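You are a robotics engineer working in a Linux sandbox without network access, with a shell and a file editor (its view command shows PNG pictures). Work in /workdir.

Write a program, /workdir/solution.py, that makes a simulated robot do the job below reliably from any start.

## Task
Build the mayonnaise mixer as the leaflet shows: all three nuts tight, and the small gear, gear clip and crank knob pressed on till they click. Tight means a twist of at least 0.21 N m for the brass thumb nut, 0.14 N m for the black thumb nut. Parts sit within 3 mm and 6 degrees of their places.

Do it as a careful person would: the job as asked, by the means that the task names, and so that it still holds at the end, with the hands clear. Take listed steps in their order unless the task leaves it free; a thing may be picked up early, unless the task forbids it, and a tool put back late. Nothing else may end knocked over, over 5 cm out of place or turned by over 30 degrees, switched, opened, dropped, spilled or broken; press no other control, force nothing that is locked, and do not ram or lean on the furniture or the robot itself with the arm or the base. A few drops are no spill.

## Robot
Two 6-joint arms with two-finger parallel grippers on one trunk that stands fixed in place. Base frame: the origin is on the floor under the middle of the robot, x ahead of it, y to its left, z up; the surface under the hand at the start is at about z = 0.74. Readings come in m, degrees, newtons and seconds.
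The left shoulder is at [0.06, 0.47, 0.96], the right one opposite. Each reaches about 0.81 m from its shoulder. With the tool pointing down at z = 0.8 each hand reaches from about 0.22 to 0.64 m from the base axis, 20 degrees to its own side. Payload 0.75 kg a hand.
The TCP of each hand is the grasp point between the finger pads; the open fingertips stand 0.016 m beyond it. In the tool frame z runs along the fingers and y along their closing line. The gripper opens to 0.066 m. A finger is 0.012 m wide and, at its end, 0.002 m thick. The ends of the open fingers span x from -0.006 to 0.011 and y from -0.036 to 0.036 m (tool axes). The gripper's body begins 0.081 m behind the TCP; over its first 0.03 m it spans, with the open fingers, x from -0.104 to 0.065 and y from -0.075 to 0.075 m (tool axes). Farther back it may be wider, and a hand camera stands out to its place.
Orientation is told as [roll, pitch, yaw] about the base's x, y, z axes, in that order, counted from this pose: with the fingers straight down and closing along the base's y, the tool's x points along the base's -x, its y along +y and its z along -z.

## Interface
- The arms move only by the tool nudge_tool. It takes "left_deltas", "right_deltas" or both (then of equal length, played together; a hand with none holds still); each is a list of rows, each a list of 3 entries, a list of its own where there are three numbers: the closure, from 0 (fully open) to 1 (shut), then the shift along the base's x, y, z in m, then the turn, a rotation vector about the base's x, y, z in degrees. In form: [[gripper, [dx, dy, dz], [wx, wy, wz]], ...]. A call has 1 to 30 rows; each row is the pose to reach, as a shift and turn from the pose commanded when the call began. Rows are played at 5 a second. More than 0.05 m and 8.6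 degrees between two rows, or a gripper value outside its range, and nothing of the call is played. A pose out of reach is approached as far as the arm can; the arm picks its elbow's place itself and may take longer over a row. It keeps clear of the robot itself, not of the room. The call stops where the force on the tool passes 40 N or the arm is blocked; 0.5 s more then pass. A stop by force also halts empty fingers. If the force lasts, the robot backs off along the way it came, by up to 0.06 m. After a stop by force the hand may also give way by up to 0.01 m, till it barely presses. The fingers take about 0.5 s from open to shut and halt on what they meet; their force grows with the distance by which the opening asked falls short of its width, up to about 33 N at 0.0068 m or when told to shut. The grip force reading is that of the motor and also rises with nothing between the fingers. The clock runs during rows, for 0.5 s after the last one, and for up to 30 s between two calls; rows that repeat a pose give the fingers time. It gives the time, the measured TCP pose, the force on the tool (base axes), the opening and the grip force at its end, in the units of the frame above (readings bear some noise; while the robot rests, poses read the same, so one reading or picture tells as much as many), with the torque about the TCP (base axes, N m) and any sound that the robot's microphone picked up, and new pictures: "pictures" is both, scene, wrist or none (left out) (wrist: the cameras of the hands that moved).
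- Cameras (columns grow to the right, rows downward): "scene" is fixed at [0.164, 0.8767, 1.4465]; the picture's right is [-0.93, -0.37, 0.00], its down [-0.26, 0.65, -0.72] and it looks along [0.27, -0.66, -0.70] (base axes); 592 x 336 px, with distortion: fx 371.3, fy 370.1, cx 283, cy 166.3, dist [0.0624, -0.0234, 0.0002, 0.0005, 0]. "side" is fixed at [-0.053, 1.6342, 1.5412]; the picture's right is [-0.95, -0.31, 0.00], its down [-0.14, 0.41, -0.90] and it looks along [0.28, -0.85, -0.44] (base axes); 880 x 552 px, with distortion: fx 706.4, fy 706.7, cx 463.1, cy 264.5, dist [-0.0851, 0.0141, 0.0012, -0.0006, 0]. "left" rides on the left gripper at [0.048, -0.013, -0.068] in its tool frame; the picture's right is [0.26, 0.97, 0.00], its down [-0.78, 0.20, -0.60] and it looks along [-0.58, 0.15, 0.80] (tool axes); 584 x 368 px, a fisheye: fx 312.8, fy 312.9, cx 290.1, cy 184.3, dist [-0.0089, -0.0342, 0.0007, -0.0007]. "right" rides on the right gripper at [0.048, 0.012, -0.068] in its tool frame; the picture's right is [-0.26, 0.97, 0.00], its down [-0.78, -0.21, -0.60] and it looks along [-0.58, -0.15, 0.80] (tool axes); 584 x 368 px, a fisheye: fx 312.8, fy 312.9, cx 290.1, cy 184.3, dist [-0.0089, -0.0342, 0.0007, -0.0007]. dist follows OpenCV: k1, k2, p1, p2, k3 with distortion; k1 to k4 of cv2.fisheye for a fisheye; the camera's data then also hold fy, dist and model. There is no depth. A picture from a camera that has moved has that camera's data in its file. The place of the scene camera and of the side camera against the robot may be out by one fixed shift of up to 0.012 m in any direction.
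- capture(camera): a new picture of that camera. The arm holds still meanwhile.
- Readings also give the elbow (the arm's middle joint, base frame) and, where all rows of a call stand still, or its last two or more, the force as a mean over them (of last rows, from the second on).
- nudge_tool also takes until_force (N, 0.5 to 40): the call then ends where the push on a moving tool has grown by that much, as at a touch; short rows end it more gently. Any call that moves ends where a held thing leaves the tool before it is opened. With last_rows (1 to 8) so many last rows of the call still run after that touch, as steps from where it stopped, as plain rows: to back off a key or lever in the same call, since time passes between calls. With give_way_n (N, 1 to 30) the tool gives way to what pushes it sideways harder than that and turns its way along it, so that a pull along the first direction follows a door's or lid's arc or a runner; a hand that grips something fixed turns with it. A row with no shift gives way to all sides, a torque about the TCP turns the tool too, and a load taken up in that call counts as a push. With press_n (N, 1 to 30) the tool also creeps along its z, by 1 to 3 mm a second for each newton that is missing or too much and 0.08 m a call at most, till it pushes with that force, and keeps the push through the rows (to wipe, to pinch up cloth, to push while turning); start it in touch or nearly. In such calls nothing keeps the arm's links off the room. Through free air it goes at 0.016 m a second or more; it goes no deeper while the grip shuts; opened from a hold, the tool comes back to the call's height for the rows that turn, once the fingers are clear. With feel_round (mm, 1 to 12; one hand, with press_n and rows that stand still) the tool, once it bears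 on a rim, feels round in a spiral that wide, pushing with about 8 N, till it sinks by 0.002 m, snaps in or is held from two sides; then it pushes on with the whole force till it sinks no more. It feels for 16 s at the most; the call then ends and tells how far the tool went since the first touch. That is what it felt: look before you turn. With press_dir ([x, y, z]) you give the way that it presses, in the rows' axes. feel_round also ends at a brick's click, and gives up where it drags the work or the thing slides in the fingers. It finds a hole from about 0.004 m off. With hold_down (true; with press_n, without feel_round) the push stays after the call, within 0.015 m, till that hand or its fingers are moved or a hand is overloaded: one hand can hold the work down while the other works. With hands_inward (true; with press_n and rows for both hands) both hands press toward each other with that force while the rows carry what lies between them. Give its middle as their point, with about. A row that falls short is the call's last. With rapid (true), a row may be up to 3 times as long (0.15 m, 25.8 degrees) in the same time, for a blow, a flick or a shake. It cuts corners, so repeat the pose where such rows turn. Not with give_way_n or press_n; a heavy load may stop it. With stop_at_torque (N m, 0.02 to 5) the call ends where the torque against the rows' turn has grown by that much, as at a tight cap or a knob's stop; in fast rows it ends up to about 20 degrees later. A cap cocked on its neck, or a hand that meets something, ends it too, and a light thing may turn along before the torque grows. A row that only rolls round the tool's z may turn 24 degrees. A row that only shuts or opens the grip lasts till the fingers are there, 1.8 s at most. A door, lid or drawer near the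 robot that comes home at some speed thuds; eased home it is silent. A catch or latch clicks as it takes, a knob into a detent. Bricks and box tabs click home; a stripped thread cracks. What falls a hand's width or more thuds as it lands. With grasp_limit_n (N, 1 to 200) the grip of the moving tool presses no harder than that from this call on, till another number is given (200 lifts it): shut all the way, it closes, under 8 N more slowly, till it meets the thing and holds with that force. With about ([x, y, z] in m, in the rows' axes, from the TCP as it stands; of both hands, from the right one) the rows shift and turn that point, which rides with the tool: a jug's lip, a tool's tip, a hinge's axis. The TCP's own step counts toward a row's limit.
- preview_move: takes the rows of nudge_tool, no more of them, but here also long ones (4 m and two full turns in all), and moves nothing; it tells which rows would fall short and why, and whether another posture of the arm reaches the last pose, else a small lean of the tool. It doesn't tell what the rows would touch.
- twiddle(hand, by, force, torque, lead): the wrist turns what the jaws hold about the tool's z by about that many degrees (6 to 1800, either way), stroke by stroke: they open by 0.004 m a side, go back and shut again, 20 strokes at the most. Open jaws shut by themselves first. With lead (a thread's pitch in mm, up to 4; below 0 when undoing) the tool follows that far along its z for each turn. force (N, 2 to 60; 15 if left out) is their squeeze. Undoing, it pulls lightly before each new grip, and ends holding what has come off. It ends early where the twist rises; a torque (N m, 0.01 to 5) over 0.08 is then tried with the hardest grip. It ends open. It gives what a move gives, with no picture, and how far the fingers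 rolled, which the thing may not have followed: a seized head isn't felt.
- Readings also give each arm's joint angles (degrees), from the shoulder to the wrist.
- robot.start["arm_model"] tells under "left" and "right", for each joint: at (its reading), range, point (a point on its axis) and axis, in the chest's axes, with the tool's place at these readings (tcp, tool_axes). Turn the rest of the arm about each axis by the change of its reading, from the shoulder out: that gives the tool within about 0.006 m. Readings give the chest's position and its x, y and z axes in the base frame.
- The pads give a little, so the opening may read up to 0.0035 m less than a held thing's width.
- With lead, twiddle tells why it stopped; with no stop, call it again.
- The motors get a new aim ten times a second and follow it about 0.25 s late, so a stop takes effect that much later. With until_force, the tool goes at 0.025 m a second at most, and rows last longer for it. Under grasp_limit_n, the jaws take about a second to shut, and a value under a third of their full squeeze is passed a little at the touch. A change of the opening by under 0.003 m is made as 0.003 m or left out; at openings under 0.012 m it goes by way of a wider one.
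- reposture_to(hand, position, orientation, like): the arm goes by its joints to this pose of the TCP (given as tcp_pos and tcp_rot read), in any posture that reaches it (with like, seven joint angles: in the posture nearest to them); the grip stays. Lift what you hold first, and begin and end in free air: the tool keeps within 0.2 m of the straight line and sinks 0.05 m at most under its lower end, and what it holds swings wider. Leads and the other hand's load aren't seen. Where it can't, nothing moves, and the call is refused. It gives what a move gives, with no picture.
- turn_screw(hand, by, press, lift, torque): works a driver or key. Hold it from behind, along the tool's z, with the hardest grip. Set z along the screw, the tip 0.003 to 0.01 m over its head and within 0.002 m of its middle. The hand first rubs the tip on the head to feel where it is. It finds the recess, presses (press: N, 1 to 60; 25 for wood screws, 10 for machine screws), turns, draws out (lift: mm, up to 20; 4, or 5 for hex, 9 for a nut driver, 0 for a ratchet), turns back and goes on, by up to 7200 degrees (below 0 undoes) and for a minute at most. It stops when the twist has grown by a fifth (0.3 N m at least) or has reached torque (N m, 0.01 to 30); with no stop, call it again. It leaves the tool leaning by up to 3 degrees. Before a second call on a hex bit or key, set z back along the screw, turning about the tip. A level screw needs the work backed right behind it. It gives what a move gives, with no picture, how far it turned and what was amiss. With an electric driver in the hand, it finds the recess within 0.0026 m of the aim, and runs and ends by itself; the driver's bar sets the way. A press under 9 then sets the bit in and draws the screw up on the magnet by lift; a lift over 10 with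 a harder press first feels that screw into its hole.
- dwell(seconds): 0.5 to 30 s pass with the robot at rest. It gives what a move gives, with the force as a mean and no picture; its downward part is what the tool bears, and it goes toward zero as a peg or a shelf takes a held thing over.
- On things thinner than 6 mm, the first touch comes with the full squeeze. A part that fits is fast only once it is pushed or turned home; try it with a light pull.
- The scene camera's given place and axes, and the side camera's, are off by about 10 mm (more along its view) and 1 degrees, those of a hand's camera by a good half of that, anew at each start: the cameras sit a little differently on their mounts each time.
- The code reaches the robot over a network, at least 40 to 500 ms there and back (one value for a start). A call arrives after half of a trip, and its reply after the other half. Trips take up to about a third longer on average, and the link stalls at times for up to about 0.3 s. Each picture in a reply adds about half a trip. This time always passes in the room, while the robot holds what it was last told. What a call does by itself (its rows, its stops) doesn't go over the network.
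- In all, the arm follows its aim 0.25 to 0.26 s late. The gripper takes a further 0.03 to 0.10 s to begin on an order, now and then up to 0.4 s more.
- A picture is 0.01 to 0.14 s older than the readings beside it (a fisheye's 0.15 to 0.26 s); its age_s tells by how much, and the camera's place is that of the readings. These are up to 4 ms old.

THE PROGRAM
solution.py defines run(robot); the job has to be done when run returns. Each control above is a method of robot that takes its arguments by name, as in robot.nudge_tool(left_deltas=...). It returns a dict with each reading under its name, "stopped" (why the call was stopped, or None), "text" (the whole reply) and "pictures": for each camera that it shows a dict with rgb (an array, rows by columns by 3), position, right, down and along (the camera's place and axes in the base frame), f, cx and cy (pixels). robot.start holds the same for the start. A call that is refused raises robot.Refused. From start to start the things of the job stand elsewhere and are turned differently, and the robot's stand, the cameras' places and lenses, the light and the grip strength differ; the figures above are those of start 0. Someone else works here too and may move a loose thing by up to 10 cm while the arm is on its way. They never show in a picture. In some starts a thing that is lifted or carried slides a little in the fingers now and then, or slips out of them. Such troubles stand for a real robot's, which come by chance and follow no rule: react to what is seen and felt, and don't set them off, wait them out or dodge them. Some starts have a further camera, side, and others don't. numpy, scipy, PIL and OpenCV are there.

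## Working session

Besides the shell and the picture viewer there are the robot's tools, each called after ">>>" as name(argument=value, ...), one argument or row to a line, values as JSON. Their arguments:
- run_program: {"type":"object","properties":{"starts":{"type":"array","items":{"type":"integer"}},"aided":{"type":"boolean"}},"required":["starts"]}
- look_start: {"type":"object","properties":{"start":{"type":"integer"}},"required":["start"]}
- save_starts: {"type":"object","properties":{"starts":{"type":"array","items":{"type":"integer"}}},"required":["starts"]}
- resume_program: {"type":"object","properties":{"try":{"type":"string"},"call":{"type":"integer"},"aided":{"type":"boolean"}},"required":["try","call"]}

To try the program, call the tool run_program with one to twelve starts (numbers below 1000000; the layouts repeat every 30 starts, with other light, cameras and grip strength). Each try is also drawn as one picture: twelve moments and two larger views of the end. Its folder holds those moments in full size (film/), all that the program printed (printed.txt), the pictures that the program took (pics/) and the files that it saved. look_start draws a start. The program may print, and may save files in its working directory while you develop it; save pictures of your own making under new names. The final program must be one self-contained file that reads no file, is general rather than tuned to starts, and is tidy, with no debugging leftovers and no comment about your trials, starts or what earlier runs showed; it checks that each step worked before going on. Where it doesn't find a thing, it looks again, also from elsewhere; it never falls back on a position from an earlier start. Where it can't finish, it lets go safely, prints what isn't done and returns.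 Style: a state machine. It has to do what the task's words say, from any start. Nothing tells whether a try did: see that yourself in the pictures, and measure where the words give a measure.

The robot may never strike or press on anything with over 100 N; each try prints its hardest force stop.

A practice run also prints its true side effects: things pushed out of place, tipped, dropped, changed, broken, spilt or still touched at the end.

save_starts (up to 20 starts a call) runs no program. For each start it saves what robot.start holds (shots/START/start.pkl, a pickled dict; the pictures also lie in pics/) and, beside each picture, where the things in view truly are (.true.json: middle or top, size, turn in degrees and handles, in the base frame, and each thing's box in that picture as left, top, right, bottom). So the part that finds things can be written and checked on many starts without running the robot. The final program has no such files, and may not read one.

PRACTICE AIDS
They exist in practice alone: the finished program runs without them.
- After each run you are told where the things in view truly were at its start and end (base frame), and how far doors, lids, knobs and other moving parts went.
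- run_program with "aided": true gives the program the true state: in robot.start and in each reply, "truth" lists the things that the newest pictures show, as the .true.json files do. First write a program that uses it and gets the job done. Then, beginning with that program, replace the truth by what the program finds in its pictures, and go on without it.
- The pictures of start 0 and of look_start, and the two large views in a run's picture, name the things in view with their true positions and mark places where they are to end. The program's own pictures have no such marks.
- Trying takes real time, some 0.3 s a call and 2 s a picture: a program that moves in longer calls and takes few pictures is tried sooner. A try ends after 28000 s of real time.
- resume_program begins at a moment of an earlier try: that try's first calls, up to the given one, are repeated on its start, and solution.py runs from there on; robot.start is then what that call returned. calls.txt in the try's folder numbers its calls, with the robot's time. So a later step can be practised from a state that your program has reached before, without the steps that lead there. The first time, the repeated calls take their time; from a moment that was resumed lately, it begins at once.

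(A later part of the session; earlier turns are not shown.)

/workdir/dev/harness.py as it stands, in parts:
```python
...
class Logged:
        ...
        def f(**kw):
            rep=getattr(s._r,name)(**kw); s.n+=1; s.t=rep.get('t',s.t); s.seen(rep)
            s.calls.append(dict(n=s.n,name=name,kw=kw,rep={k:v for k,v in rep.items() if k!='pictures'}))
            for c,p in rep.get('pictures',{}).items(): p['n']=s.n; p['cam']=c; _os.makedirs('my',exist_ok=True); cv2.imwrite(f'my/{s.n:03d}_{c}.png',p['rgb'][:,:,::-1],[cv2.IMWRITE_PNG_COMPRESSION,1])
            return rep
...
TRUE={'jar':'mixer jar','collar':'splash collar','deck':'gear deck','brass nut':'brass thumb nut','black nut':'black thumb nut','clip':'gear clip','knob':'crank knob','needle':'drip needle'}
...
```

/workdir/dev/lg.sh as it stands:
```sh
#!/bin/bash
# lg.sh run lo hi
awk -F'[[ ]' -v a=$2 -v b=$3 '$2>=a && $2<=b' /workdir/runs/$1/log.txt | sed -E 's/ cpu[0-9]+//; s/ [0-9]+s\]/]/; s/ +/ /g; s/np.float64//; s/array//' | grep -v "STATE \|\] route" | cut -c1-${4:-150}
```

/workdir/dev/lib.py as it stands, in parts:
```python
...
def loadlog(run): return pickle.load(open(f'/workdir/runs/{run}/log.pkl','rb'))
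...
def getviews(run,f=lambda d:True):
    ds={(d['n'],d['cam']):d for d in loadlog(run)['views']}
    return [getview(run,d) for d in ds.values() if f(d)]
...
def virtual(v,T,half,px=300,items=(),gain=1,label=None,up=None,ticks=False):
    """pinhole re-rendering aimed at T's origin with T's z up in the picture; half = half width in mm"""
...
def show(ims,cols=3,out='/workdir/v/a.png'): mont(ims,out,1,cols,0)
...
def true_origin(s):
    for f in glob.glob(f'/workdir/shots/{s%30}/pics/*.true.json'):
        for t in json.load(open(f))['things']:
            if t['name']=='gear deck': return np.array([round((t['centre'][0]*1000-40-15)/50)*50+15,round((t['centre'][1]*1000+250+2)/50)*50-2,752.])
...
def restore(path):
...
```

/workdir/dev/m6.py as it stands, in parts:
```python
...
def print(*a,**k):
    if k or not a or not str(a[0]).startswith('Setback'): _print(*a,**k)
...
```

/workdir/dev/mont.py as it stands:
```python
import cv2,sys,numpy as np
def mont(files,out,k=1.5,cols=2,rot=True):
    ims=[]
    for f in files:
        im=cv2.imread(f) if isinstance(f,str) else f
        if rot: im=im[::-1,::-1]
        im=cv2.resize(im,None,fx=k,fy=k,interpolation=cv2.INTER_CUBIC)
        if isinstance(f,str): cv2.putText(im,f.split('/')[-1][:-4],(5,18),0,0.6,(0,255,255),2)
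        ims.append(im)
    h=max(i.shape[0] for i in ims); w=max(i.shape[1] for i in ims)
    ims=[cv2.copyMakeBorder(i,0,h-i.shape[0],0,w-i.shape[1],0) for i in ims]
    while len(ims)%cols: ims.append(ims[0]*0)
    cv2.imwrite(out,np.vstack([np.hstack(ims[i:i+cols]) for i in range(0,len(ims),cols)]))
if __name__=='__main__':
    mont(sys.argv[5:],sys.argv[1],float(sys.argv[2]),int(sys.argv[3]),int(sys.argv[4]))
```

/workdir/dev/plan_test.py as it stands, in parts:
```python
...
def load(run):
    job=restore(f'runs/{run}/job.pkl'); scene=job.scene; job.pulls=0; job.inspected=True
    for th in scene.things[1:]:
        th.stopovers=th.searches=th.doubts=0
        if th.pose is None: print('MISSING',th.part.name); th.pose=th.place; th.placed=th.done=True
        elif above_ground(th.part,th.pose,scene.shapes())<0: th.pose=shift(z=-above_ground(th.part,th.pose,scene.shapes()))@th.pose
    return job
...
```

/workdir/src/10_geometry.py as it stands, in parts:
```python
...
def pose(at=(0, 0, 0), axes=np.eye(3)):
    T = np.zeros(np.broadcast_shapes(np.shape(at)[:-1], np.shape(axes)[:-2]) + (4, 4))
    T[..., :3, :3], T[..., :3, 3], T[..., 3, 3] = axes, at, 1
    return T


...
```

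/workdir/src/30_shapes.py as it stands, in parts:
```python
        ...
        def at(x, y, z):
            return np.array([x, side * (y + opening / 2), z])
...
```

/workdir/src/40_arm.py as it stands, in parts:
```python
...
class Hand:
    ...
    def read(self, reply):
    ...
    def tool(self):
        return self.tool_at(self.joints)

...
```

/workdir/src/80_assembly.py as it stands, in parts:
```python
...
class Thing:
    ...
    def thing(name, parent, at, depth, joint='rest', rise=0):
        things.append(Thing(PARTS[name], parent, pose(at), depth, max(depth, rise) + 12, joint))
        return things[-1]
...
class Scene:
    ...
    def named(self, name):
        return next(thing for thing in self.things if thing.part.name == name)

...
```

```bash
cd /workdir; sed -n 100,324p src/20_vision.py
```

```text
        return self

    def circle(self, r, z, at=(0, 0), radius=0.0, weight=1.0):
        a = np.linspace(0, 2 * np.pi, max(16, int(2 * np.pi * r / self.spacing)), endpoint=False)
        points = np.column_stack([at[0] + r * np.cos(a), at[1] + r * np.sin(a), z + 0 * a])
        return self.curve(points, np.column_stack([-np.sin(a), np.cos(a), 0 * a]), radius, weight)

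    def tube(self, r, z0, z1, at=(0, 0), bore=0.0, opaque=True):
        self.tubes.append((at[0], at[1], z0, z1, r, bore, opaque))
        a, z = grid(np.linspace(0, 2 * np.pi, 8 if r < 10 else 16, endpoint=False), np.linspace(z0, z1, 2 + int((z1 - z0) / 30)))
        self.skin = np.vstack([self.skin, np.column_stack([at[0] + r * np.cos(a), at[1] + r * np.sin(a), z])])
        return self

    def rod(self, r, z0, z1, at=(0, 0), bore=0.0, weight=1.0):
        return self.line((*at, z0), (*at, z1), r, weight).tube(r, z0, z1, at, bore)

    def teeth(self, count, root, tip, height, foot=2.1, point=0.45):
        """A gear's teeth, the first of them along x."""
        for T in spin(2, np.arange(count) * 360 / count):
            for side in (1, -1):
                self.line(*apply(T, [(root, side * foot, height), (tip, side * point, height)]))
            self.line(*apply(T, [(tip, 0, 0), (tip, 0, height - 2)]), weight=0.3)
        return self.tube(tip - 1.5, 0, height).tube(tip, 0, height, opaque=False)

    def hull(self, corners):
        self.hulls.append(np.unique(ConvexHull(corners).equations.round(6), axis=0))
        self.skin = np.vstack([self.skin, corners])
        return self

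    def box(self, x0, x1, y0, y1, z0, z1):
        return self.hull([(x, y, z) for x in (x0, x1) for y in (y0, y1) for z in (z0, z1)])

    def add(self, other, T=np.eye(4)):
        """Takes in another shape that stands upright at that pose."""
        R = T[:3, :3]
        self.edges = np.vstack([self.edges, np.column_stack([apply(T, other.edges[:, :3]), other.edges[:, 3:6] @ R.T, other.edges[:, 6:]])])
        self.skin = np.vstack([self.skin, apply(T, other.skin)])
        for x, y, z0, z1, *rest in other.tubes:
            foot = apply(T, (x, y, z0))
            self.tubes.append((*foot, foot[2] + z1 - z0, *rest))
        self.hulls += [planes @ inv(T) for planes in other.hulls]
        return self

    def contour(self, eye):
        """The edge points as seen from the eye, all in the shape's own frame."""
        points, tangents, radius = self.edges[:, :3], self.edges[:, 3:6], self.edges[:, 6:7]
        to_eye = eye - points
        to_eye -= (to_eye * tangents).sum(1, keepdims=True) * tangents
        share = np.minimum(np.abs(radius) / (np.linalg.norm(to_eye, axis=1, keepdims=True) + 1e-9), 0.999)
        to_eye = unit(to_eye)
        return points + np.abs(radius) * share * to_eye + radius * np.sqrt(1 - share ** 2) * np.cross(tangents, to_eye)

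    def hides(self, points, eye, skin=0.25):
        """Which points are hidden from the eye. The solids are taken smaller by the skin."""
        way = eye - points
        way = np.where(np.abs(way) < 1e-9, 1e-9, way)
        hidden = np.zeros(len(points), bool)
        for x, y, z0, z1, r, bore, _ in (tube for tube in self.tubes if tube[6]):
            p, w = points[:, :2] - (x, y), way[:, :2]
            a, b = (w * w).sum(1), (p * w).sum(1)
            root = np.sqrt(np.maximum(b * b - a * ((p * p).sum(1) - (r - skin) ** 2), 0))
            low, high = (z0 + skin - points[:, 2]) / way[:, 2], (z1 - skin - points[:, 2]) / way[:, 2]
            enter = np.maximum(np.maximum((-b - root) / a, np.minimum(low, high)), 0)
            leave = np.minimum(np.minimum((-b + root) / a, np.maximum(low, high)), 1)
            out = np.maximum(*(np.linalg.norm(p + t[:, None] * w, axis=1) for t in (enter, leave)))
            hidden |= (enter < leave) & (out > (bore + skin if bore else -1))
        for planes in self.hulls:
            rate = way @ planes[:, :3].T
            t = -(points @ planes[:, :3].T + planes[:, 3] + skin) / np.where(np.abs(rate) < 1e-9, 1e-9, rate)
            hidden |= np.where(rate < 0, t, 0).max(1, initial=0) < np.where(rate >= 0, t, 1).min(1, initial=1)
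        return hidden

    def distance(self, points, opaque=False):
        """How far the points are from the solids; below zero inside."""
        least = np.full(points.shape[:-1], np.inf)
        for x, y, z0, z1, r, bore, _ in (tube for tube in self.tubes if tube[6] or not opaque):
            out = np.hypot(points[..., 0] - x, points[..., 1] - y)
            aside = np.maximum(out - r, bore - out) if bore else out - r
            along = np.maximum(z0 - points[..., 2], points[..., 2] - z1)
            least = np.minimum(least, np.where((aside > 0) & (along > 0), np.hypot(aside, along), np.maximum(aside, along)))
        for planes in self.hulls:
            least = np.minimum(least, (points @ planes[:, :3].T + planes[:, 3]).max(-1))
        return least


def hidden_in(view, points, others=()):
    """Which points are hidden by the fingers or by other (shape, pose) pairs."""
    eye = view.pose[:3, 3]
    hidden = np.zeros(len(points), bool)
    for shape, T in [(shape, view.pose @ T) for shape, T in view.blockers] + list(others):
        back = inv(T)
        hidden |= shape.hides(apply(back, points), apply(back, eye), skin=-0.8)
    return hidden


def in_the_way(views, shape, T, others):
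    """Those of the other (shape, pose) pairs that may hide some of the shape."""
    def ball(shape, T):
        return apply(T, (shape.skin.min(0) + shape.skin.max(0)) / 2), norm(np.ptp(shape.skin, axis=0)) / 2
    middle, size = ball(shape, T)
    lines = np.concatenate([np.linspace(middle, view.pose[:3, 3], 20) for view in views])
    return [other for other in others if np.linalg.norm(lines - ball(*other)[0], axis=1).min() < ball(*other)[1] + size + 10]


def seen_edges(view, shape, T, others=()):
    """The shape's visible edge points: their numbers, places in its frame, pixels and normals in the picture."""
    eye = apply(inv(T), view.pose[:3, 3])
    points = shape.contour(eye)
    pixels = view.project(apply(T, points))
    along = view.project(apply(T, points + 0.2 * shape.edges[:, 3:6])) - pixels
    ok = view.inside(pixels) & (np.linalg.norm(along, axis=1) * np.linalg.norm(points - eye, axis=1) > 12)
    ok[ok] = ~shape.hides(points[ok], eye)
    ok[ok] = ~hidden_in(view, apply(T, points[ok]), others)
    return np.flatnonzero(ok), points[ok], pixels[ok], unit(along[ok])[:, ::-1] * (1, -1)


def edges_across(view, pixels, normals, reach):
    """Along each normal: the offsets in pixels at which the picture has an edge, and how clear each is (0 to 1)."""
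    steps = np.arange(-reach - 1, reach + 1.01, 0.5)
    line = pixels[:, None] + steps[None, :, None] * normals[:, None]
    aside = 1.2 * normals[:, None, ::-1] * (1, -1)
    left, middle, right = (view.sample(line + side * aside) for side in (-1, 0, 1))
    profile = (left + middle + right) / 3
    slope = np.linalg.norm(profile[:, 2:] - profile[:, :-2], axis=2)
    skew = np.linalg.norm(right - left, axis=2)[:, 2:-2] / 2.4
    before, here, after = slope[:, :-2], slope[:, 1:-1], slope[:, 2:]
    peak = (here >= before) & (here > after)
    offsets = steps[2:-2] + 0.25 * (before - after) / np.where(peak, before - 2 * here + after, -1e9)
    strength = np.maximum(here - 1.5 * skew - 1.5, 0) * peak
    return offsets, strength / (strength + 10)


@dataclass
class Fit:
    pose: np.ndarray
    score: float       # the share of the expected edges that the picture has
    count: int
    spread: np.ndarray    # covariance of shift and turn, in the shape's axes


def nudged(T, step, pivot):
    return T @ shift(*step[:3]) @ turn(step[3:], pivot)


def fit_shape(views, shape, guess, doubt, reach=6.0, others=(), start=None, pivot=(0, 0, 0), axes=np.eye(3)):
    """Moves the shape so that its edges lie on those of the pictures. Doubt: how far the guess may be off along
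    and about the given axes of its own; reach: how far, in pixels, the start may be off. Where there are several pictures,
    each may slide a little, as its camera's place isn't known exactly."""
    T = guess if start is None else start
    others = in_the_way(views, shape, T, others)
    pivot = np.asarray(pivot, float)
    slack = [(len(views) > 1) * 0.7 * view.focal[0] / norm(view.pose[:3, 3] - T[:3, 3]) for view in views]
    prior = np.diag(1 / np.square(np.r_[doubt, np.repeat(slack, 2)] + 1e-3))
    prior[:6, :6] = np.kron(np.eye(2), axes) @ prior[:6, :6] @ np.kron(np.eye(2), axes.T)
    slides = np.zeros((len(views), 2))
    result = Fit(T, 0.0, 0, np.linalg.inv(prior)[:6, :6])
    for width in sorted({reach, *(w for w in (8.0, 4.0, 2.5, 2.0) if w < reach)}, reverse=True):
        rows = []
        for k, view in enumerate(views):
            index, points, pixels, normals = seen_edges(view, shape, T, others)
            if len(index) >= 8:
                rate = ((view.project(apply(T, points + 0.01 * np.eye(3)[:, None])) - pixels) * normals).sum(2).T / 0.01
                slopes = np.column_stack([rate, np.radians(np.cross(points - pivot, rate)), np.kron(np.eye(len(views))[k], normals)])
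                rows.append((*edges_across(view, pixels + slides[k], normals, np.ceil(width + 1)), slopes,
                             shape.edges[index, 7] * min(1.0, 150 / len(index))))
        if not rows:
            return result
        offsets, clear, slopes, weights = (np.concatenate(column) for column in zip(*rows))
        off = inv(guess) @ T
        so_far = np.r_[apply(off, pivot) - pivot, turn_of(off), slides.ravel()]
        step = np.zeros(len(prior))
        for sigma in np.geomspace(width / 2, max(width / 4.5, 0.45), 5):
            miss = offsets - (slopes @ step)[:, None]
            likely = clear * np.exp(-0.5 * (miss / sigma) ** 2)
            total = likely.sum(1)
            trust = weights / (total + 0.25) / sigma ** 2
            normal = (slopes * (trust * total)[:, None]).T @ slopes + prior
            step += np.linalg.solve(normal, slopes.T @ (trust * (likely * miss).sum(1)) - prior @ (so_far + step))
        T, slides = nudged(T, step[:6], pivot), slides + step[6:].reshape(-1, 2)
        found = (np.minimum(1.6 * clear, 1) * np.exp(-0.5 * ((offsets - (slopes @ step)[:, None]) / 0.8) ** 2)).max(1)
        result = Fit(T, float(found @ weights / weights.sum()), len(weights), np.linalg.inv(normal)[:6, :6])
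    return result


def edge_maps(view):
    """For eight directions: how clearly the picture has an edge across that direction at or next to each pixel."""
    if view.maps is None:
        dx, dy = (cv2.Sobel(view.smooth, cv2.CV_32F, a, 1 - a) / 8 for a in (1, 0))
        xx, xy, yy = (dx * dx).sum(2), (dx * dy).sum(2), (dy * dy).sum(2)
        view.maps = []
        for a in np.arange(8) * np.pi / 8:
            c, s = np.float32(np.cos(a)), np.float32(np.sin(a))
            across = np.maximum(c * c * xx + 2 * c * s * xy + s * s * yy, 0)
            strength = np.maximum(np.sqrt(across) - 1.5 * np.sqrt(np.maximum(xx + yy - across, 0)) - 2, 0)
            view.maps.append(cv2.GaussianBlur(cv2.dilate(strength / (strength + 8), np.ones((3, 3))), (0, 0), 1.0))
    return view.maps


def match_map(view, shape, T, radius, others=()):
    """How well the shape's outline matches when it is slid over the picture by up to so many pixels, and the
    share of its edge points that is in sight."""
    index, _, pixels, normals = seen_edges(view, shape, T, others)
    total = np.zeros((2 * radius + 1,) * 2, np.float32)
    if len(index) < 8:
        return total, 0.0
    maps, skip = edge_maps(view), max(1, len(index) // (30 + 3 * radius))
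    bins = np.round(np.arctan2(normals[:, 1], normals[:, 0]) * 8 / np.pi).astype(int) % 8
    weights = shape.edges[index, 7]
    for (u, v), k, weight in zip((np.round(pixels[::skip]).astype(int) - radius).tolist(), bins[::skip], weights[::skip].tolist()):
        patch = maps[k][max(v, 0):v + 2 * radius + 1, max(u, 0):u + 2 * radius + 1]
        total[max(-v, 0):max(-v, 0) + patch.shape[0], max(-u, 0):max(-u, 0) + patch.shape[1]] += weight * patch
    return total / weights[::skip].sum(), len(index) / len(shape.edges)


def slide_shape(view, shape, T, radius):
    """The score and the pose at which the shape's outline matches best when it is slid over the picture."""
    total, share = match_map(view, shape, T, radius)
    if not share:
        return 0.0, T
    _, points, pixels, _ = seen_edges(view, shape, T)
    middle, distance = pixels.mean(0), np.linalg.norm(apply(T, points) - view.pose[:3, 3], axis=1).mean()
    slid = middle + np.array(np.unravel_index(total.argmax(), total.shape))[::-1] - radius
    return float(total.max()), pose(distance * (view.rays(slid) - view.rays(middle))) @ T
```

```bash
cd /workdir; export OMP_NUM_THREADS=1 OPENBLAS_NUM_THREADS=1; cat > dev/tr.py <<'E'
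exec(open('/workdir/dev/lib.py').read())
run,lo,hi,name=sys.argv[1],int(sys.argv[2]),int(sys.argv[3]),sys.argv[4]
O=true_origin(int(run.split('start')[1])); last=None
for c in loadlog(run)['calls']:
    if lo<=c['n']<=hi:
        ts=[((np.array(t['centre'])*1000-O).round().astype(int).tolist(),t['tilt'],t['yaw']) for t in c['rep'].get('truth',[]) if t['name']==TRUE.get(name,name)]
        if ts and ts!=last: print(c['n'],ts); last=ts
E
python3 dev/tr.py 035_start301 372 430 "black nut"; echo; python3 dev/tr.py 035_start303 360 390 "black nut"; echo;  python3 dev/tr.py 035_start318 673 715 "black nut"; cat dev/gaze.py dev/pics.py
```

```text
372 [([-108, 79, 44], 180, 56.0)]
373 [([-140, -383, 47], 104, 15.0)]
374 [([-139, -383, 34], 104, 16.0)]
375 [([-141, -382, 20], 104, 15.0)]
376 [([-140, -383, 15], 104, 16.0)]
378 [([-125, -417, 2], 90, 7.0)]
379 [([-124, -417, 2], 90, 6.0)]
393 [([-125, -417, 2], 102, 7.0)]
394 [([-137, -409, 1], 58, 89.0)]
411 [([-136, -411, -1], 35, 91.0)]
412 [([-137, -411, -2], 23, 94.0)]
413 [([-137, -411, -2], 25, 95.0)]
414 [([-138, -411, -2], 23, 106.0)]
415 [([-142, -411, -1], 27, 114.0)]
416 [([-141, -411, -2], 23, 113.0)]

360 [([-105, 73, 8], 180, 117.0)]
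361 [([-105, 72, 40], 180, 117.0)]
362 [([-142, -377, 52], 92, -178.0)]
363 [([-143, -378, 35], 92, -178.0)]
364 [([-142, -374, 37], 107, -171.0)]
365 [([-143, -377, 20], 106, -170.0)]
366 [([-143, -377, 15], 106, -170.0)]
368 [([-143, -346, 7], 0, -179.0)]
389 [([-143, -345, 8], 0, -179.0)]
390 [([-143, -345, 40], 0, -179.0)]

673 [([-111, -61, 8], 180, 157.0)]
674 [([-111, -61, 38], 180, 157.0)]
675 [([-130, -279, 50], 109, 67.0)]
676 [([-129, -281, 36], 109, 66.0)]
677 [([-130, -277, 36], 107, 65.0)]
678 [([-132, -279, 20], 107, 64.0)]
679 [([-132, -279, 15], 107, 64.0)]
680 [([-132, -279, 15], 106, 64.0)]
681 [([-122, -308, 7], 0, -73.0)]
exec(open('/workdir/dev/lib.py').read())
run=sys.argv[1]; lo,hi=int(sys.argv[2]),int(sys.argv[3]); S=int(run.split('start')[1]); O=true_origin(S)
for t in shot_truth(S%30):
    if sys.argv[4] in t['name']: print(t['name'],(np.array(t['centre'])*1000-O).round(),t['tilt'])
T={int(l.split()[0]):float(l.split()[1]) for l in open(f'runs/{run}/calls.txt') if l[0].isdigit()}
for f in sorted(glob.glob(f'runs/{run}/pics/*t.json'),key=lambda f:int(os.path.basename(f).split('_')[0])):
    n=int(os.path.basename(f).split('_')[0]); d=json.load(open(f)); p=np.array(d['position'])*1000-O
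    if lo<n<hi:
        v=View(dict(d,rgb=np.zeros((368,584,3),np.uint8))); g=v.pose[:3,:3]@GAZE; at=p+g*(10-p[2])/g[2]
        print(n,os.path.basename(f)[-9],*at[:2].round().astype(int),int(p[2]),end='|')
import sys,glob,cv2
sys.path.insert(0,'/workdir/dev'); from mont import mont
ims=[]
for n in sys.argv[2:]:
    f=(glob.glob(f'/workdir/runs/{sys.argv[1]}/my/{int(n):03d}_*t.png') or glob.glob(f'/workdir/runs/{sys.argv[1]}/pics/{int(n):03d}_*t.png'))[0]; im=cv2.imread(f); cv2.putText(im,str(n),(5,20),0,.7,(0,255,255),2); ims.append(im)
mont(ims,'/workdir/v/a.png',1,3,0)
```

```bash
cd /workdir; export OMP_NUM_THREADS=1 OPENBLAS_NUM_THREADS=1; cat > dev/lk.py <<'E'
# lk.py part  run:n[:x,y,z] ... : virtual close-ups round the believed pose (first ck after n) with overlay
exec(open('/workdir/dev/lib.py').read())
ims=[]
for a in sys.argv[2:]:
    run,n,*at=a.split(':'); n=int(n); run=run if '_' in run else '035_start'+run
    v=getviews(run,lambda d:d['n']==n)[0]
    m=min(k for k in (int(f[:-4]) for f in os.listdir(f'runs/{run}/ck')) if k>=n)
    job=restore(f'runs/{run}/ck/{m}.pkl')[0]; th=job.thing if job.thing.part.name==sys.argv[1] else job.scene.named(sys.argv[1])
    c=np.array(eval(at[0]),float) if at else th.middle
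    items=[(th.part.shape,th.pose)] if th.pose is not None else []
    ims+=[virtual(v,pose(c),45,380,items,1.5,f'{run[-3:]}:{n}')]
show(ims,4)
E
python3 dev/lk.py "black nut" 301:388 301:389 301:390 301:409 318:691 318:692 318:693 318:637:-47,70,142 300:429 300:430 300:431 300:471 && echo ok
```

```text
ok
```

View /workdir/v/a.png

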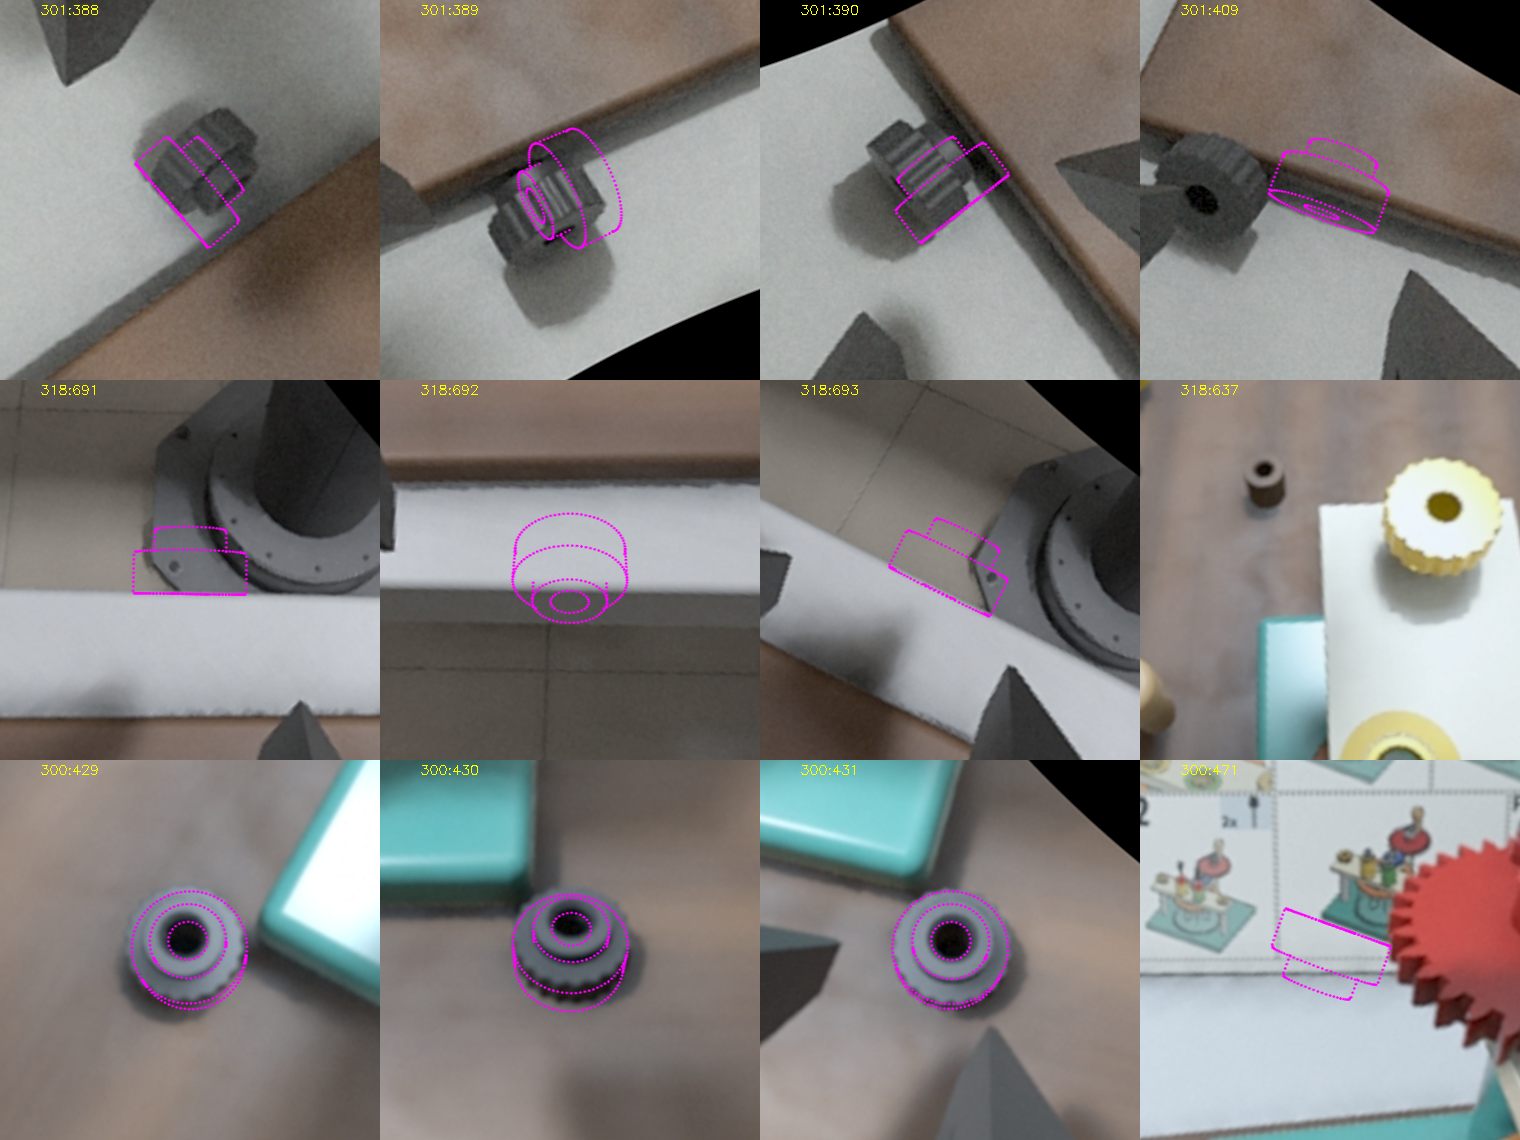

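```bash
cd /workdir; export OMP_NUM_THREADS=1 OPENBLAS_NUM_THREADS=1
for a in "301 560 615" "314 870 955" "322 490 590"; do set -- $a; echo == $1; dev/lg.sh 035_start$1 $2 $3 125 | grep -v "\] \(spot\|claim\|mixer\|seating\|crank\|press\|top\)"; done
```

```text
== 301
[562] plan left 7.11 least 4.05 1.14 lean 36 [ 0. 0. 42.] 43.8
[563] last look 0.68 207 [ 0.89 0.38 -0.76 0.4 1.19 -1.21]
[569] gripped 28.3 29.8 [-0.1 -0.71 1.25 0.26 -1.21 -0.41] 33.3
[570] in hand 0.55 113 28.3 [-3.22 0.31 2.36 -0.25 2.46 -0.38]
[573] in hand 0.6 125 28.3 [-0.53 -0.04 -1.68 -0.17 -8. -0.34]
[574] in hand 0.61 126 28.3 [ 0.24 -0.12 -0.41 -0.02 0.06 -0.04]
[574] parent 0.92 89 [-0.01 -0.95 0.45 -0.47 -0.07 -0.11]
[576] aimed [ 0.67 0.1 13.94 -0.22 -0.08 0.25]
[577] entering 0 -1.04 [ 1.6 -0.77]
[578] entering 2 -1.46 [0.3 0.58]
[579] entering 3.5 -1.95 [-0.11 0.92]
[580] entering 5 -2.12 [0.06 0.01]
[581] SETBACK the lemon dripper does not go on
[585] in hand 0.57 120 27.8 [ 0.25 0.33 0.32 -0.06 0.87 -0.06]
[585] parent 0.87 98 [ 1.27 -1.83 0.13 -0.3 0.02 0.27]
[589] aimed [-1.48 0.4 10.32 -0.32 -0.41 -0.31]
[590] entering 0 -1.47 [-0.34 -0.81]
[591] entering 2 -1.9 [-0.57 0.24]
[592] entering 3.5 -2.0 [-0.49 0.28]
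[593] entering 5 -1.71 [ 0.2 -0.29]
[594] SETBACK the lemon dripper does not go on
[598] in hand 0.56 123 27.8 [-0.11 0.24 -0.31 -0.7 -1.83 -1.29]
[598] parent 0.8 113 [ 0.53 -2.27 0.81 -0.4 0.03 -0.04]
[599] aimed [ 0.26 0.03 15.56 0.12 -0.12 0.03]
[600] entering 0 -2.19 [2.01 0.59]
[601] entering 2 -2.04 [2.12 0.4 ]
[602] entering 3.5 -2.27 [0.94 0.79]
[603] entering 5 -2.29 [1.04 0.27]
[604] SETBACK the lemon dripper does not go on
[608] in hand 0.67 122 27.8 [ 0.19 0.25 0.06 -0.22 0.01 -0.43]
[610] put down [-0.93 0.3 -1.31 0.21 0.26 0.06]
[615] BASE TRUE [ 35 -1 129] z [108 150] tilt 0 [-90.0]
== 314
[871] gripped 28.2 29.8 [-0.54 0.58 0.84 0.16 0.34 -0.38] 32.5
[872] in hand 0.5 124 28.2 [-0.11 0.05 -0.34 0.85 -1.58 1.13]
[874] in hand 0.37 123 27.7 [-0.57 -0.06 -0.48 0.05 2.45 0.04]
[874] parent 0.85 103 [-1.23 0.56 0.38 0.13 0.26 0.07]
[878] aimed [ 1.23 -1.36 15.43 0.08 -0.73 -0.03]
[879] entering 0 3.24 [ 1.27 -1.43]
[880] entering 2 2.11 [-0.11 -1.38]
[881] entering 3.5 1.66 [-0.24 0.4 ]
[882] entering 5 1.55 [2.21 1.97]
[883] SETBACK the lemon dripper does not go on
[887] in hand 0.37 133 27.7 [ 0.51 0.06 -0.76 0.06 7.4 0.07]
[888] in hand 0.46 133 27.7 [ 0.16 0.34 0.05 -1.84 0.81 -1.38]
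[888] parent 0.73 103 [-0.88 0.76 0.47 0.16 0.06 0.09]
[892] aimed [-0.28 0.59 15.56 -0.12 0.08 -0.11]
[893] entering 0 2.8 [ 2.59 -2.95]
[894] entering 2 2.77 [ 1.28 -2.24]
[895] entering 3.5 2.7 [ 0.65 -2.04]
[896] entering 5 2.92 [-1.69 -3.32]
[897] SETBACK the lemon dripper does not go on
[901] in hand 0.43 125 27.5 [-0.85 -0.34 -0.34 0.29 -8.69 0.27]
[902] in hand 0.42 125 27.5 [-0.02 -0.16 0.02 0.55 0.54 0.66]
[902] parent 0.81 100 [-0.92 0.79 0.59 0.14 0.16 0.07]
[906] aimed [ 0.81 0.03 13.32 -0.7 -0.36 0.18]
[907] entering 0 -2.48 [1.52 0.09]
[908] entering 2 -6.06 [0.09 0.49]
[915] CHECK lemon dripper 0.73 371 [ 0.23 -1.65 -2.21] 0.58 TRUE [-29 -23 133] z [107 160] tilt 0
[917] plan left inf least 5.76 1.4 lean 0 [ 0. 0. 53.] 29.6
[917] stopover 15.93 ('left', 84, ([ 50., 371., 2.]), (83.0))
[919] last look 0.26 143 [ 1.24 -0.13 0.57 0.1 -0.12 0.26]
[919] SETBACK the needle is not before the fingers
[921] plan left 5.19 least 2.97 1.4 lean -44 [ 0. 0. 53.] 22.6
[923] last look 0.68 199 [-0.2 -0.37 -0.21 0.76 -0.71 0.53]
[928] gripped 14.6 15.6 [-0.42 -0.74 -0.86 0.5 -0.04 -0.1 ] 32.7
[929] in hand 0.45 160 14.6 [-0.36 0.26 0.29 -0.46 -0.57 1.01]
[931] in hand 0.51 160 14.2 [-0.38 0.11 0.59 -0.02 -2.07 0.04]
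[931] parent 0.25 22 [-1.34 1.81 -0.18 -0.1 -0.07 0. ]
[935] aimed [ 2.64 -3.17 22.01 -0.32 0.12 -0.29]
[936] entering 0 -0.81 [ 1.12 -0.11]
[937] entering 2 -5.16 [-1.86 1.19]
[944] CHECK needle 0.27 202 [-4.8 -0.2 -5.14] 12.92 TRUE [-31 29 148] z [117 179] tilt 9
[944] SETBACK the needle is not in its place
[946] BASE TRUE [ 34 1 129] z [108 150] tilt 0 [-90.0]
[948] CHECK oil dripper 0.32 395 [0.03 0.25 0.03] 1.09 TRUE [-30 26 135] z [107 163] tilt 6
[950] CHECK needle 0.5 274 [ 2.07 -0.19 0.62] 9.25 TRUE [-31 29 148] z [117 179] tilt 9
[950] SETBACK the needle is not in its place
[952] BASE TRUE [ 34 1 129] z [108 150] tilt 0 [-90.0]
[954] CHECK oil dripper 0.31 308 [0.1 1.64 0.72] 0.74 TRUE [-30 26 135] z [107 163] tilt 6
== 322
[491] last look 0.53 159 [-0.91 -0.78 -1.79 -0.16 0.03 -0.35]
[495] gripped 21.3 23 [-1.17 1.32 0.1 0.36 -0.4 -0.23] 33.2
[496] in hand 0.69 62 21.3 [-1.48 0.05 0.83 0.11 0.33 0.18]
[499] in hand 0.72 63 21.3 [ 1.02 0.01 -0.27 1.25 7.2 1.42]
[500] in hand 0.71 63 21.3 [ 0.06 -0.12 0.05 0.7 0.43 0.84]
[500] parent 0.64 27 [ 0.36 0.33 -0.02 -0.02 -0.01 -0.13]
[504] aimed [ 0.7 -0.36 17.48 0.94 0.17 -0.07]
[505] entering 0 0.33 [2.98 0.86]
[506] entering 2 0.01 [ 2.17 -0.27]
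[507] entering 3.5 -0.43 [-0.12 -1.07]
[508] entering 5 -0.63 [ 0.67 -1.33]
[509] SETBACK the knob does not go on
[513] in hand 0.66 65 21.3 [ 0.18 0.04 -1.05 1.03 0.46 1.22]
[513] parent 0.51 21 [-0.21 1.47 -0.01 -0.07 -0.01 -0.27]
[517] aimed [ 1.05 -2.51 12.9 -0.36 -0.16 0.05]
[518] entering 0 -0.3 [ 3.42 -0.02]
[519] entering 2 -0.32 [ 2.19 -0.26]
[520] entering 3.5 -0.42 [2.54 0.36]
[521] entering 5 -1.1 [2.27 0.68]
[522] SETBACK the knob does not go on
[526] in hand 0.71 67 21.3 [ 0.65 -0.13 -1.53 0.59 0.44 0.68]
[526] parent 0.5 21 [-0.73 -1.02 -0.03 0.03 -0.03 0.17]
[530] aimed [-0.31 -0.24 13.48 0.56 0.16 -0.07]
[531] entering 0 -0.11 [ 1.53 -1.3 ]
[532] entering 2 -12.29 [-2.22 -4.74]
[545] CHECK knob 0.44 388 [-3.95 2.66 1.21] 1.04 TRUE [113 -12 154] z [128 180] tilt 0
[545] SETBACK the knob is not in its place
[547] BASE TRUE [ 33 0 129] z [108 150] tilt 0 [-90.0]
[549] CHECK knob 0.4 411 [-2.94 0.79 3.98] 2.34 TRUE [113 -12 154] z [128 180] tilt 0
[549] SETBACK the knob is not in its place
[551] BASE TRUE [ 33 0 129] z [108 150] tilt 0 [-90.0]
[553] plan right 2.88 least 1.5 1.38 lean -36 [ 0. 0. 42.] 37
[554] last look 0.61 151 [ 0.5 0.44 -0.31 -0.51 -4.32 -0. ]
[559] gripped 21.3 23 [-1.52 0.02 -0.76 -0.37 -0.02 0.75] 33.5
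[560] in hand 0.53 176 21.3 [-1.8 -0.81 1.6 -0.55 6.17 1.03]
[562] in hand 0.54 196 21.3 [ 1.97 1.09 -4.38 0.81 -4.9 -1.26]
[563] in hand 0.61 197 21.3 [ 0.2 0.23 -0.29 0.1 0.39 -0.15]
[563] parent 0.8 11 [ 0.21 1.15 0.06 -0.02 -0. 0.06]
[566] aimed [ 0.05 -0.05 14.51 0.03 0.19 -0.09]
[567] entering 0 -4.47 [0.37 0.5 ]
[579] CHECK knob 0.67 357 [ 1.27 0.39 -1.99] 0.4 TRUE [121 1 154] z [128 180] tilt 0
[582] plan left 3.1 least 1.08 1.1 lean -36 [ 0. 0. 42.] 43.8
[583] last look 0.76 233 [-0.49 -1.8 -1.58 -0.83 -0.15 -0. ]
[586] gripped 27.7 29.8 [-0.68 0.44 -0.27 -0.14 -0.04 0.33] 33.5
[587] in hand 0.67 203 27.7 [-0.27 0.9 -0.58 0.25 -0.21 -0.42]
[589] in hand 0.68 200 27.7 [-0.13 -0.12 0.08 0.48 0.85 -0.55]
[589] parent 0.79 290 [ 1.47 0.86 1.42 -0.31 0.2 0.1 ]
```

```bash
cd /workdir; export OMP_NUM_THREADS=1 OPENBLAS_NUM_THREADS=1; python3 dev/tr.py 035_start301 569 606 "lemon dripper" | tr '\n' ' '; echo;echo; python3 dev/tr.py 035_start314 871 912 "lemon dripper"| tr '\n' ' '; echo;echo;  python3 dev/tr.py 035_start314 830 950 "oil dripper"| tr '\n' ' '; echo; echo; python3 dev/tr.py 035_start322 495 545 "knob"| tr '\n' ' '; echo;echo;  python3 dev/tr.py 035_start322 495 545 "large gear"| tr '\n' ' '
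python3 - <<'E'
exec(open('/workdir/dev/lib.py').read())
ims=[]
for run,n in (('035_start301',574),('035_start301',585),('035_start314',874),('035_start314',888),('035_start322',500),('035_start322',513)):
    v=getviews(run,lambda d:d['n']==n)[-1]; job=restore(f'runs/{run}/ck/{n}.pkl')[0]; th=job.thing; h=job.hand
    T=h.tool@h.load[1]
    ims.append(virtual(v,pose(T[:3,3]),55,500,[(th.part.shape,T),(th.parent.part.shape,th.parent.pose)],1.4,f'{run[-3:]}:{n}'))
show(ims,3)
E
```

```text
569 [([-125, 316, 15], 90, -108.0)] 570 [([-122, 313, 47], 90, -109.0)] 571 [([-26, -3, 298], 7, 84.0)] 572 [([-30, -22, 171], 3, 84.0)] 573 [([-29, -21, 157], 3, 84.0)] 574 [([-29, -25, 156], 5, 83.0)] 575 [([-27, -24, 149], 6, 83.0)] 576 [([-27, -25, 148], 6, 83.0)] 577 [([-27, -26, 144], 5, 83.0)] 578 [([-27, -25, 144], 7, 82.0)] 579 [([-27, -24, 144], 8, 81.0)] 580 [([-27, -25, 144], 8, 79.0)] 581 [([-27, -25, 144], 8, 78.0)] 583 [([-27, -25, 177], 8, 78.0)] 584 [([-28, -25, 170], 7, 62.0)] 585 [([-29, -26, 157], 7, 63.0)] 586 [([-27, -27, 149], 7, 63.0)] 587 [([-28, -26, 146], 7, 63.0)] 588 [([-26, -26, 153], 7, 63.0)] 589 [([-28, -26, 145], 7, 63.0)] 590 [([-27, -27, 144], 7, 63.0)] 591 [([-27, -26, 144], 7, 63.0)] 593 [([-27, -26, 144], 6, 63.0)] 594 [([-27, -27, 144], 6, 63.0)] 595 [([-27, -27, 144], 6, 64.0)] 596 [([-27, -26, 177], 6, 64.0)] 597 [([-27, -25, 170], 5, 62.0)] 598 [([-28, -25, 159], 5, 62.0)] 599 [([-26, -27, 151], 8, 62.0)] 600 [([-25, -27, 144], 8, 62.0)] 601 [([-24, -26, 145], 8, 62.0)] 602 [([-25, -26, 144], 8, 62.0)] 604 [([-26, -26, 144], 6, 62.0)] 606 [([-24, -26, 178], 6, 63.0)] 

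871 [([-150, 355, 26], 0, 157.0)] 872 [([-150, 355, 58], 0, 157.0)] 873 [([-29, -23, 171], 2, -64.0)] 874 [([-30, -21, 154], 2, -64.0)] 875 [([-30, -24, 152], 3, -65.0)] 876 [([-32, -25, 150], 3, -64.0)] 877 [([-32, -24, 150], 4, -64.0)] 878 [([-29, -24, 150], 3, -64.0)] 879 [([-28, -23, 149], 3, -64.0)] 880 [([-30, -24, 148], 3, -63.0)] 881 [([-29, -23, 148], 1, -63.0)] 882 [([-27, -21, 148], 1, -62.0)] 883 [([-24, -20, 148], 1, -62.0)] 885 [([-18, -13, 178], 1, -61.0)] 886 [([-30, -23, 166], 1, -63.0)] 887 [([-27, -22, 156], 2, -63.0)] 888 [([-29, -23, 158], 6, -64.0)] 889 [([-28, -19, 149], 7, -63.0)] 890 [([-29, -19, 149], 7, -64.0)] 891 [([-30, -20, 150], 7, -64.0)] 892 [([-29, -19, 150], 7, -64.0)] 893 [([-27, -23, 148], 6, -63.0)] 894 [([-28, -22, 148], 6, -63.0)] 896 [([-31, -24, 148], 6, -63.0)] 897 [([-32, -23, 144], 9, -62.0)] 898 [([-31, -23, 144], 9, -62.0)] 899 [([-29, -24, 178], 9, -62.0)] 900 [([-25, -19, 168], 8, -62.0)] 901 [([-30, -22, 157], 8, -62.0)] 902 [([-26, -23, 157], 1, -63.0)] 903 [([-29, -22, 149], 1, -62.0)] 904 [([-30, -22, 148], 1, -62.0)] 906 [([-28, -23, 148], 1, -62.0)] 907 [([-27, -23, 143], 1, -62.0)] 908 [([-29, -22, 140], 1, -62.0)] 909 [([-29, -22, 136], 1, -62.0)] 910 [([-29, -22, 134], 1, -62.0)] 912 [([-29, -23, 133], 0, -62.0)] 

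830 [([54, 288, 26], 0, 180.0)] 852 [([54, 289, 27], 0, 180.0)] 853 [([56, 290, 59], 1, 180.0)] 854 [([-30, 25, 166], 2, 120.0)] 855 [([-28, 25, 156], 2, 120.0)] 856 [([-29, 26, 150], 2, 120.0)] 857 [([-28, 25, 142], 2, 120.0)] 858 [([-29, 25, 142], 2, 120.0)] 859 [([-29, 25, 136], 1, 120.0)] 860 [([-29, 25, 134], 1, 120.0)] 862 [([-29, 25, 133], 0, 120.0)] 874 [([-29, 26, 134], 2, 122.0)] 875 [([-29, 25, 133], 0, 122.0)] 876 [([-29, 26, 134], 1, 123.0)] 877 [([-29, 27, 135], 5, 126.0)] 878 [([-29, 27, 135], 6, 128.0)] 879 [([-30, 27, 135], 5, 133.0)] 880 [([-30, 27, 135], 6, 134.0)] 881 [([-30, 28, 135], 9, 136.0)] 882 [([-30, 29, 136], 10, 142.0)] 883 [([-31, 29, 136], 12, 143.0)] 884 [([-31, 29, 136], 12, 145.0)] 885 [([-30, 29, 136], 12, 148.0)] 896 [([-30, 29, 136], 11, 148.0)] 934 [([-31, 28, 135], 9, 149.0)] 935 [([-31, 27, 135], 7, 150.0)] 936 [([-30, 27, 135], 5, 150.0)] 937 [([-33, 27, 136], 13, 149.0)] 938 [([-31, 27, 135], 8, 147.0)] 939 [([-30, 26, 135], 5, 148.0)] 941 [([-30, 26, 135], 6, 148.0)] 

495 [([-25, -357, 11], 85, 2.0)] 496 [([-27, -358, 43], 85, 2.0)] 497 [([101, -131, 276], 50, -172.0)] 498 [([122, 0, 190], 1, -57.0)] 499 [([122, -1, 181], 1, -56.0)] 500 [([120, -3, 179], 8, -56.0)] 501 [([120, -3, 171], 8, -56.0)] 502 [([120, -3, 168], 8, -56.0)] 503 [([121, -1, 171], 8, -56.0)] 504 [([121, -3, 172], 8, -56.0)] 505 [([123, -2, 168], 10, -56.0)] 506 [([122, -2, 167], 9, -56.0)] 507 [([121, -3, 167], 5, -55.0)] 509 [([121, -3, 167], 6, -54.0)] 511 [([120, -5, 195], 6, -54.0)] 512 [([120, 0, 194], 6, -54.0)] 513 [([121, -2, 185], 6, -55.0)] 514 [([121, -2, 173], 6, -55.0)] 515 [([121, -2, 172], 6, -54.0)] 516 [([120, -1, 172], 6, -54.0)] 517 [([121, -3, 168], 7, -54.0)] 518 [([123, -1, 167], 9, -55.0)] 519 [([122, -1, 167], 7, -54.0)] 520 [([122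, 0, 167], 8, -54.0)] 521 [([122, 0, 167], 7, -53.0)] 522 [([122, 0, 167], 7, -52.0)] 523 [([121, 0, 167], 7, -52.0)] 524 [([119, 1, 195], 7, -52.0)] 525 [([122, -2, 193], 7, -52.0)] 526 [([121, -3, 182], 7, -52.0)] 527 [([121, -4, 172], 7, -51.0)] 529 [([121, -3, 173], 7, -51.0)] 530 [([120, -4, 168], 7, -51.0)] 531 [([121, -5, 167], 7, -51.0)] 532 [([118, -8, 155], 9, -51.0)] 533 [([118, -8, 154], 9, -51.0)] 534 [([119, -8, 154], 9, -51.0)] 536 [([119, -8, 154], 10, -51.0)] 538 [([119, -11, 154], 8, -51.0)] 539 [([120, -11, 154], 9, -52.0)] 540 [([120, -11, 154], 9, -53.0)] 542 [([114, -11, 154], 0, -54.0)] 543 [([113, -12, 154], 0, -54.0)] 

495 [([94, 0, 129], 0, -90.0)] 502 [([94, 0, 130], 0, -90.0)] 503 [([94, 0, 129], 0, -90.0)] 505 [([95, 0, 130], 2, -91.0)] 506 [([94, 0, 131], 4, -91.0)] 508 [([94, 0, 131], 5, -91.0)] 509 [([94, 0, 131], 4, -91.0)] 511 [([94, 0, 129], 0, -92.0)] 517 [([94, 0, 130], 1, -91.0)] 518 [([94, 1, 131], 4, -88.0)] 520 [([94, 1, 131], 5, -88.0)] 521 [([94, 1, 131], 5, -87.0)] 522 [([94, 1, 131], 4, -87.0)] 524 [([93, 0, 129], 0, -87.0)] 531 [([94, 0, 131], 3, -87.0)] 532 [([94, 1, 130], 2, -86.0)] 533 [([94, 0, 130], 3, -86.0)] 535 [([95, 0, 130], 3, -86.0)] 537 [([95, 0, 130], 4, -87.0)] 538 [([94, 0, 131], 4, -87.0)] 542 [([93, 0, 129], 0, -87.0)] 543 [([92, 0, 129], 0, -87.0)] 
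```

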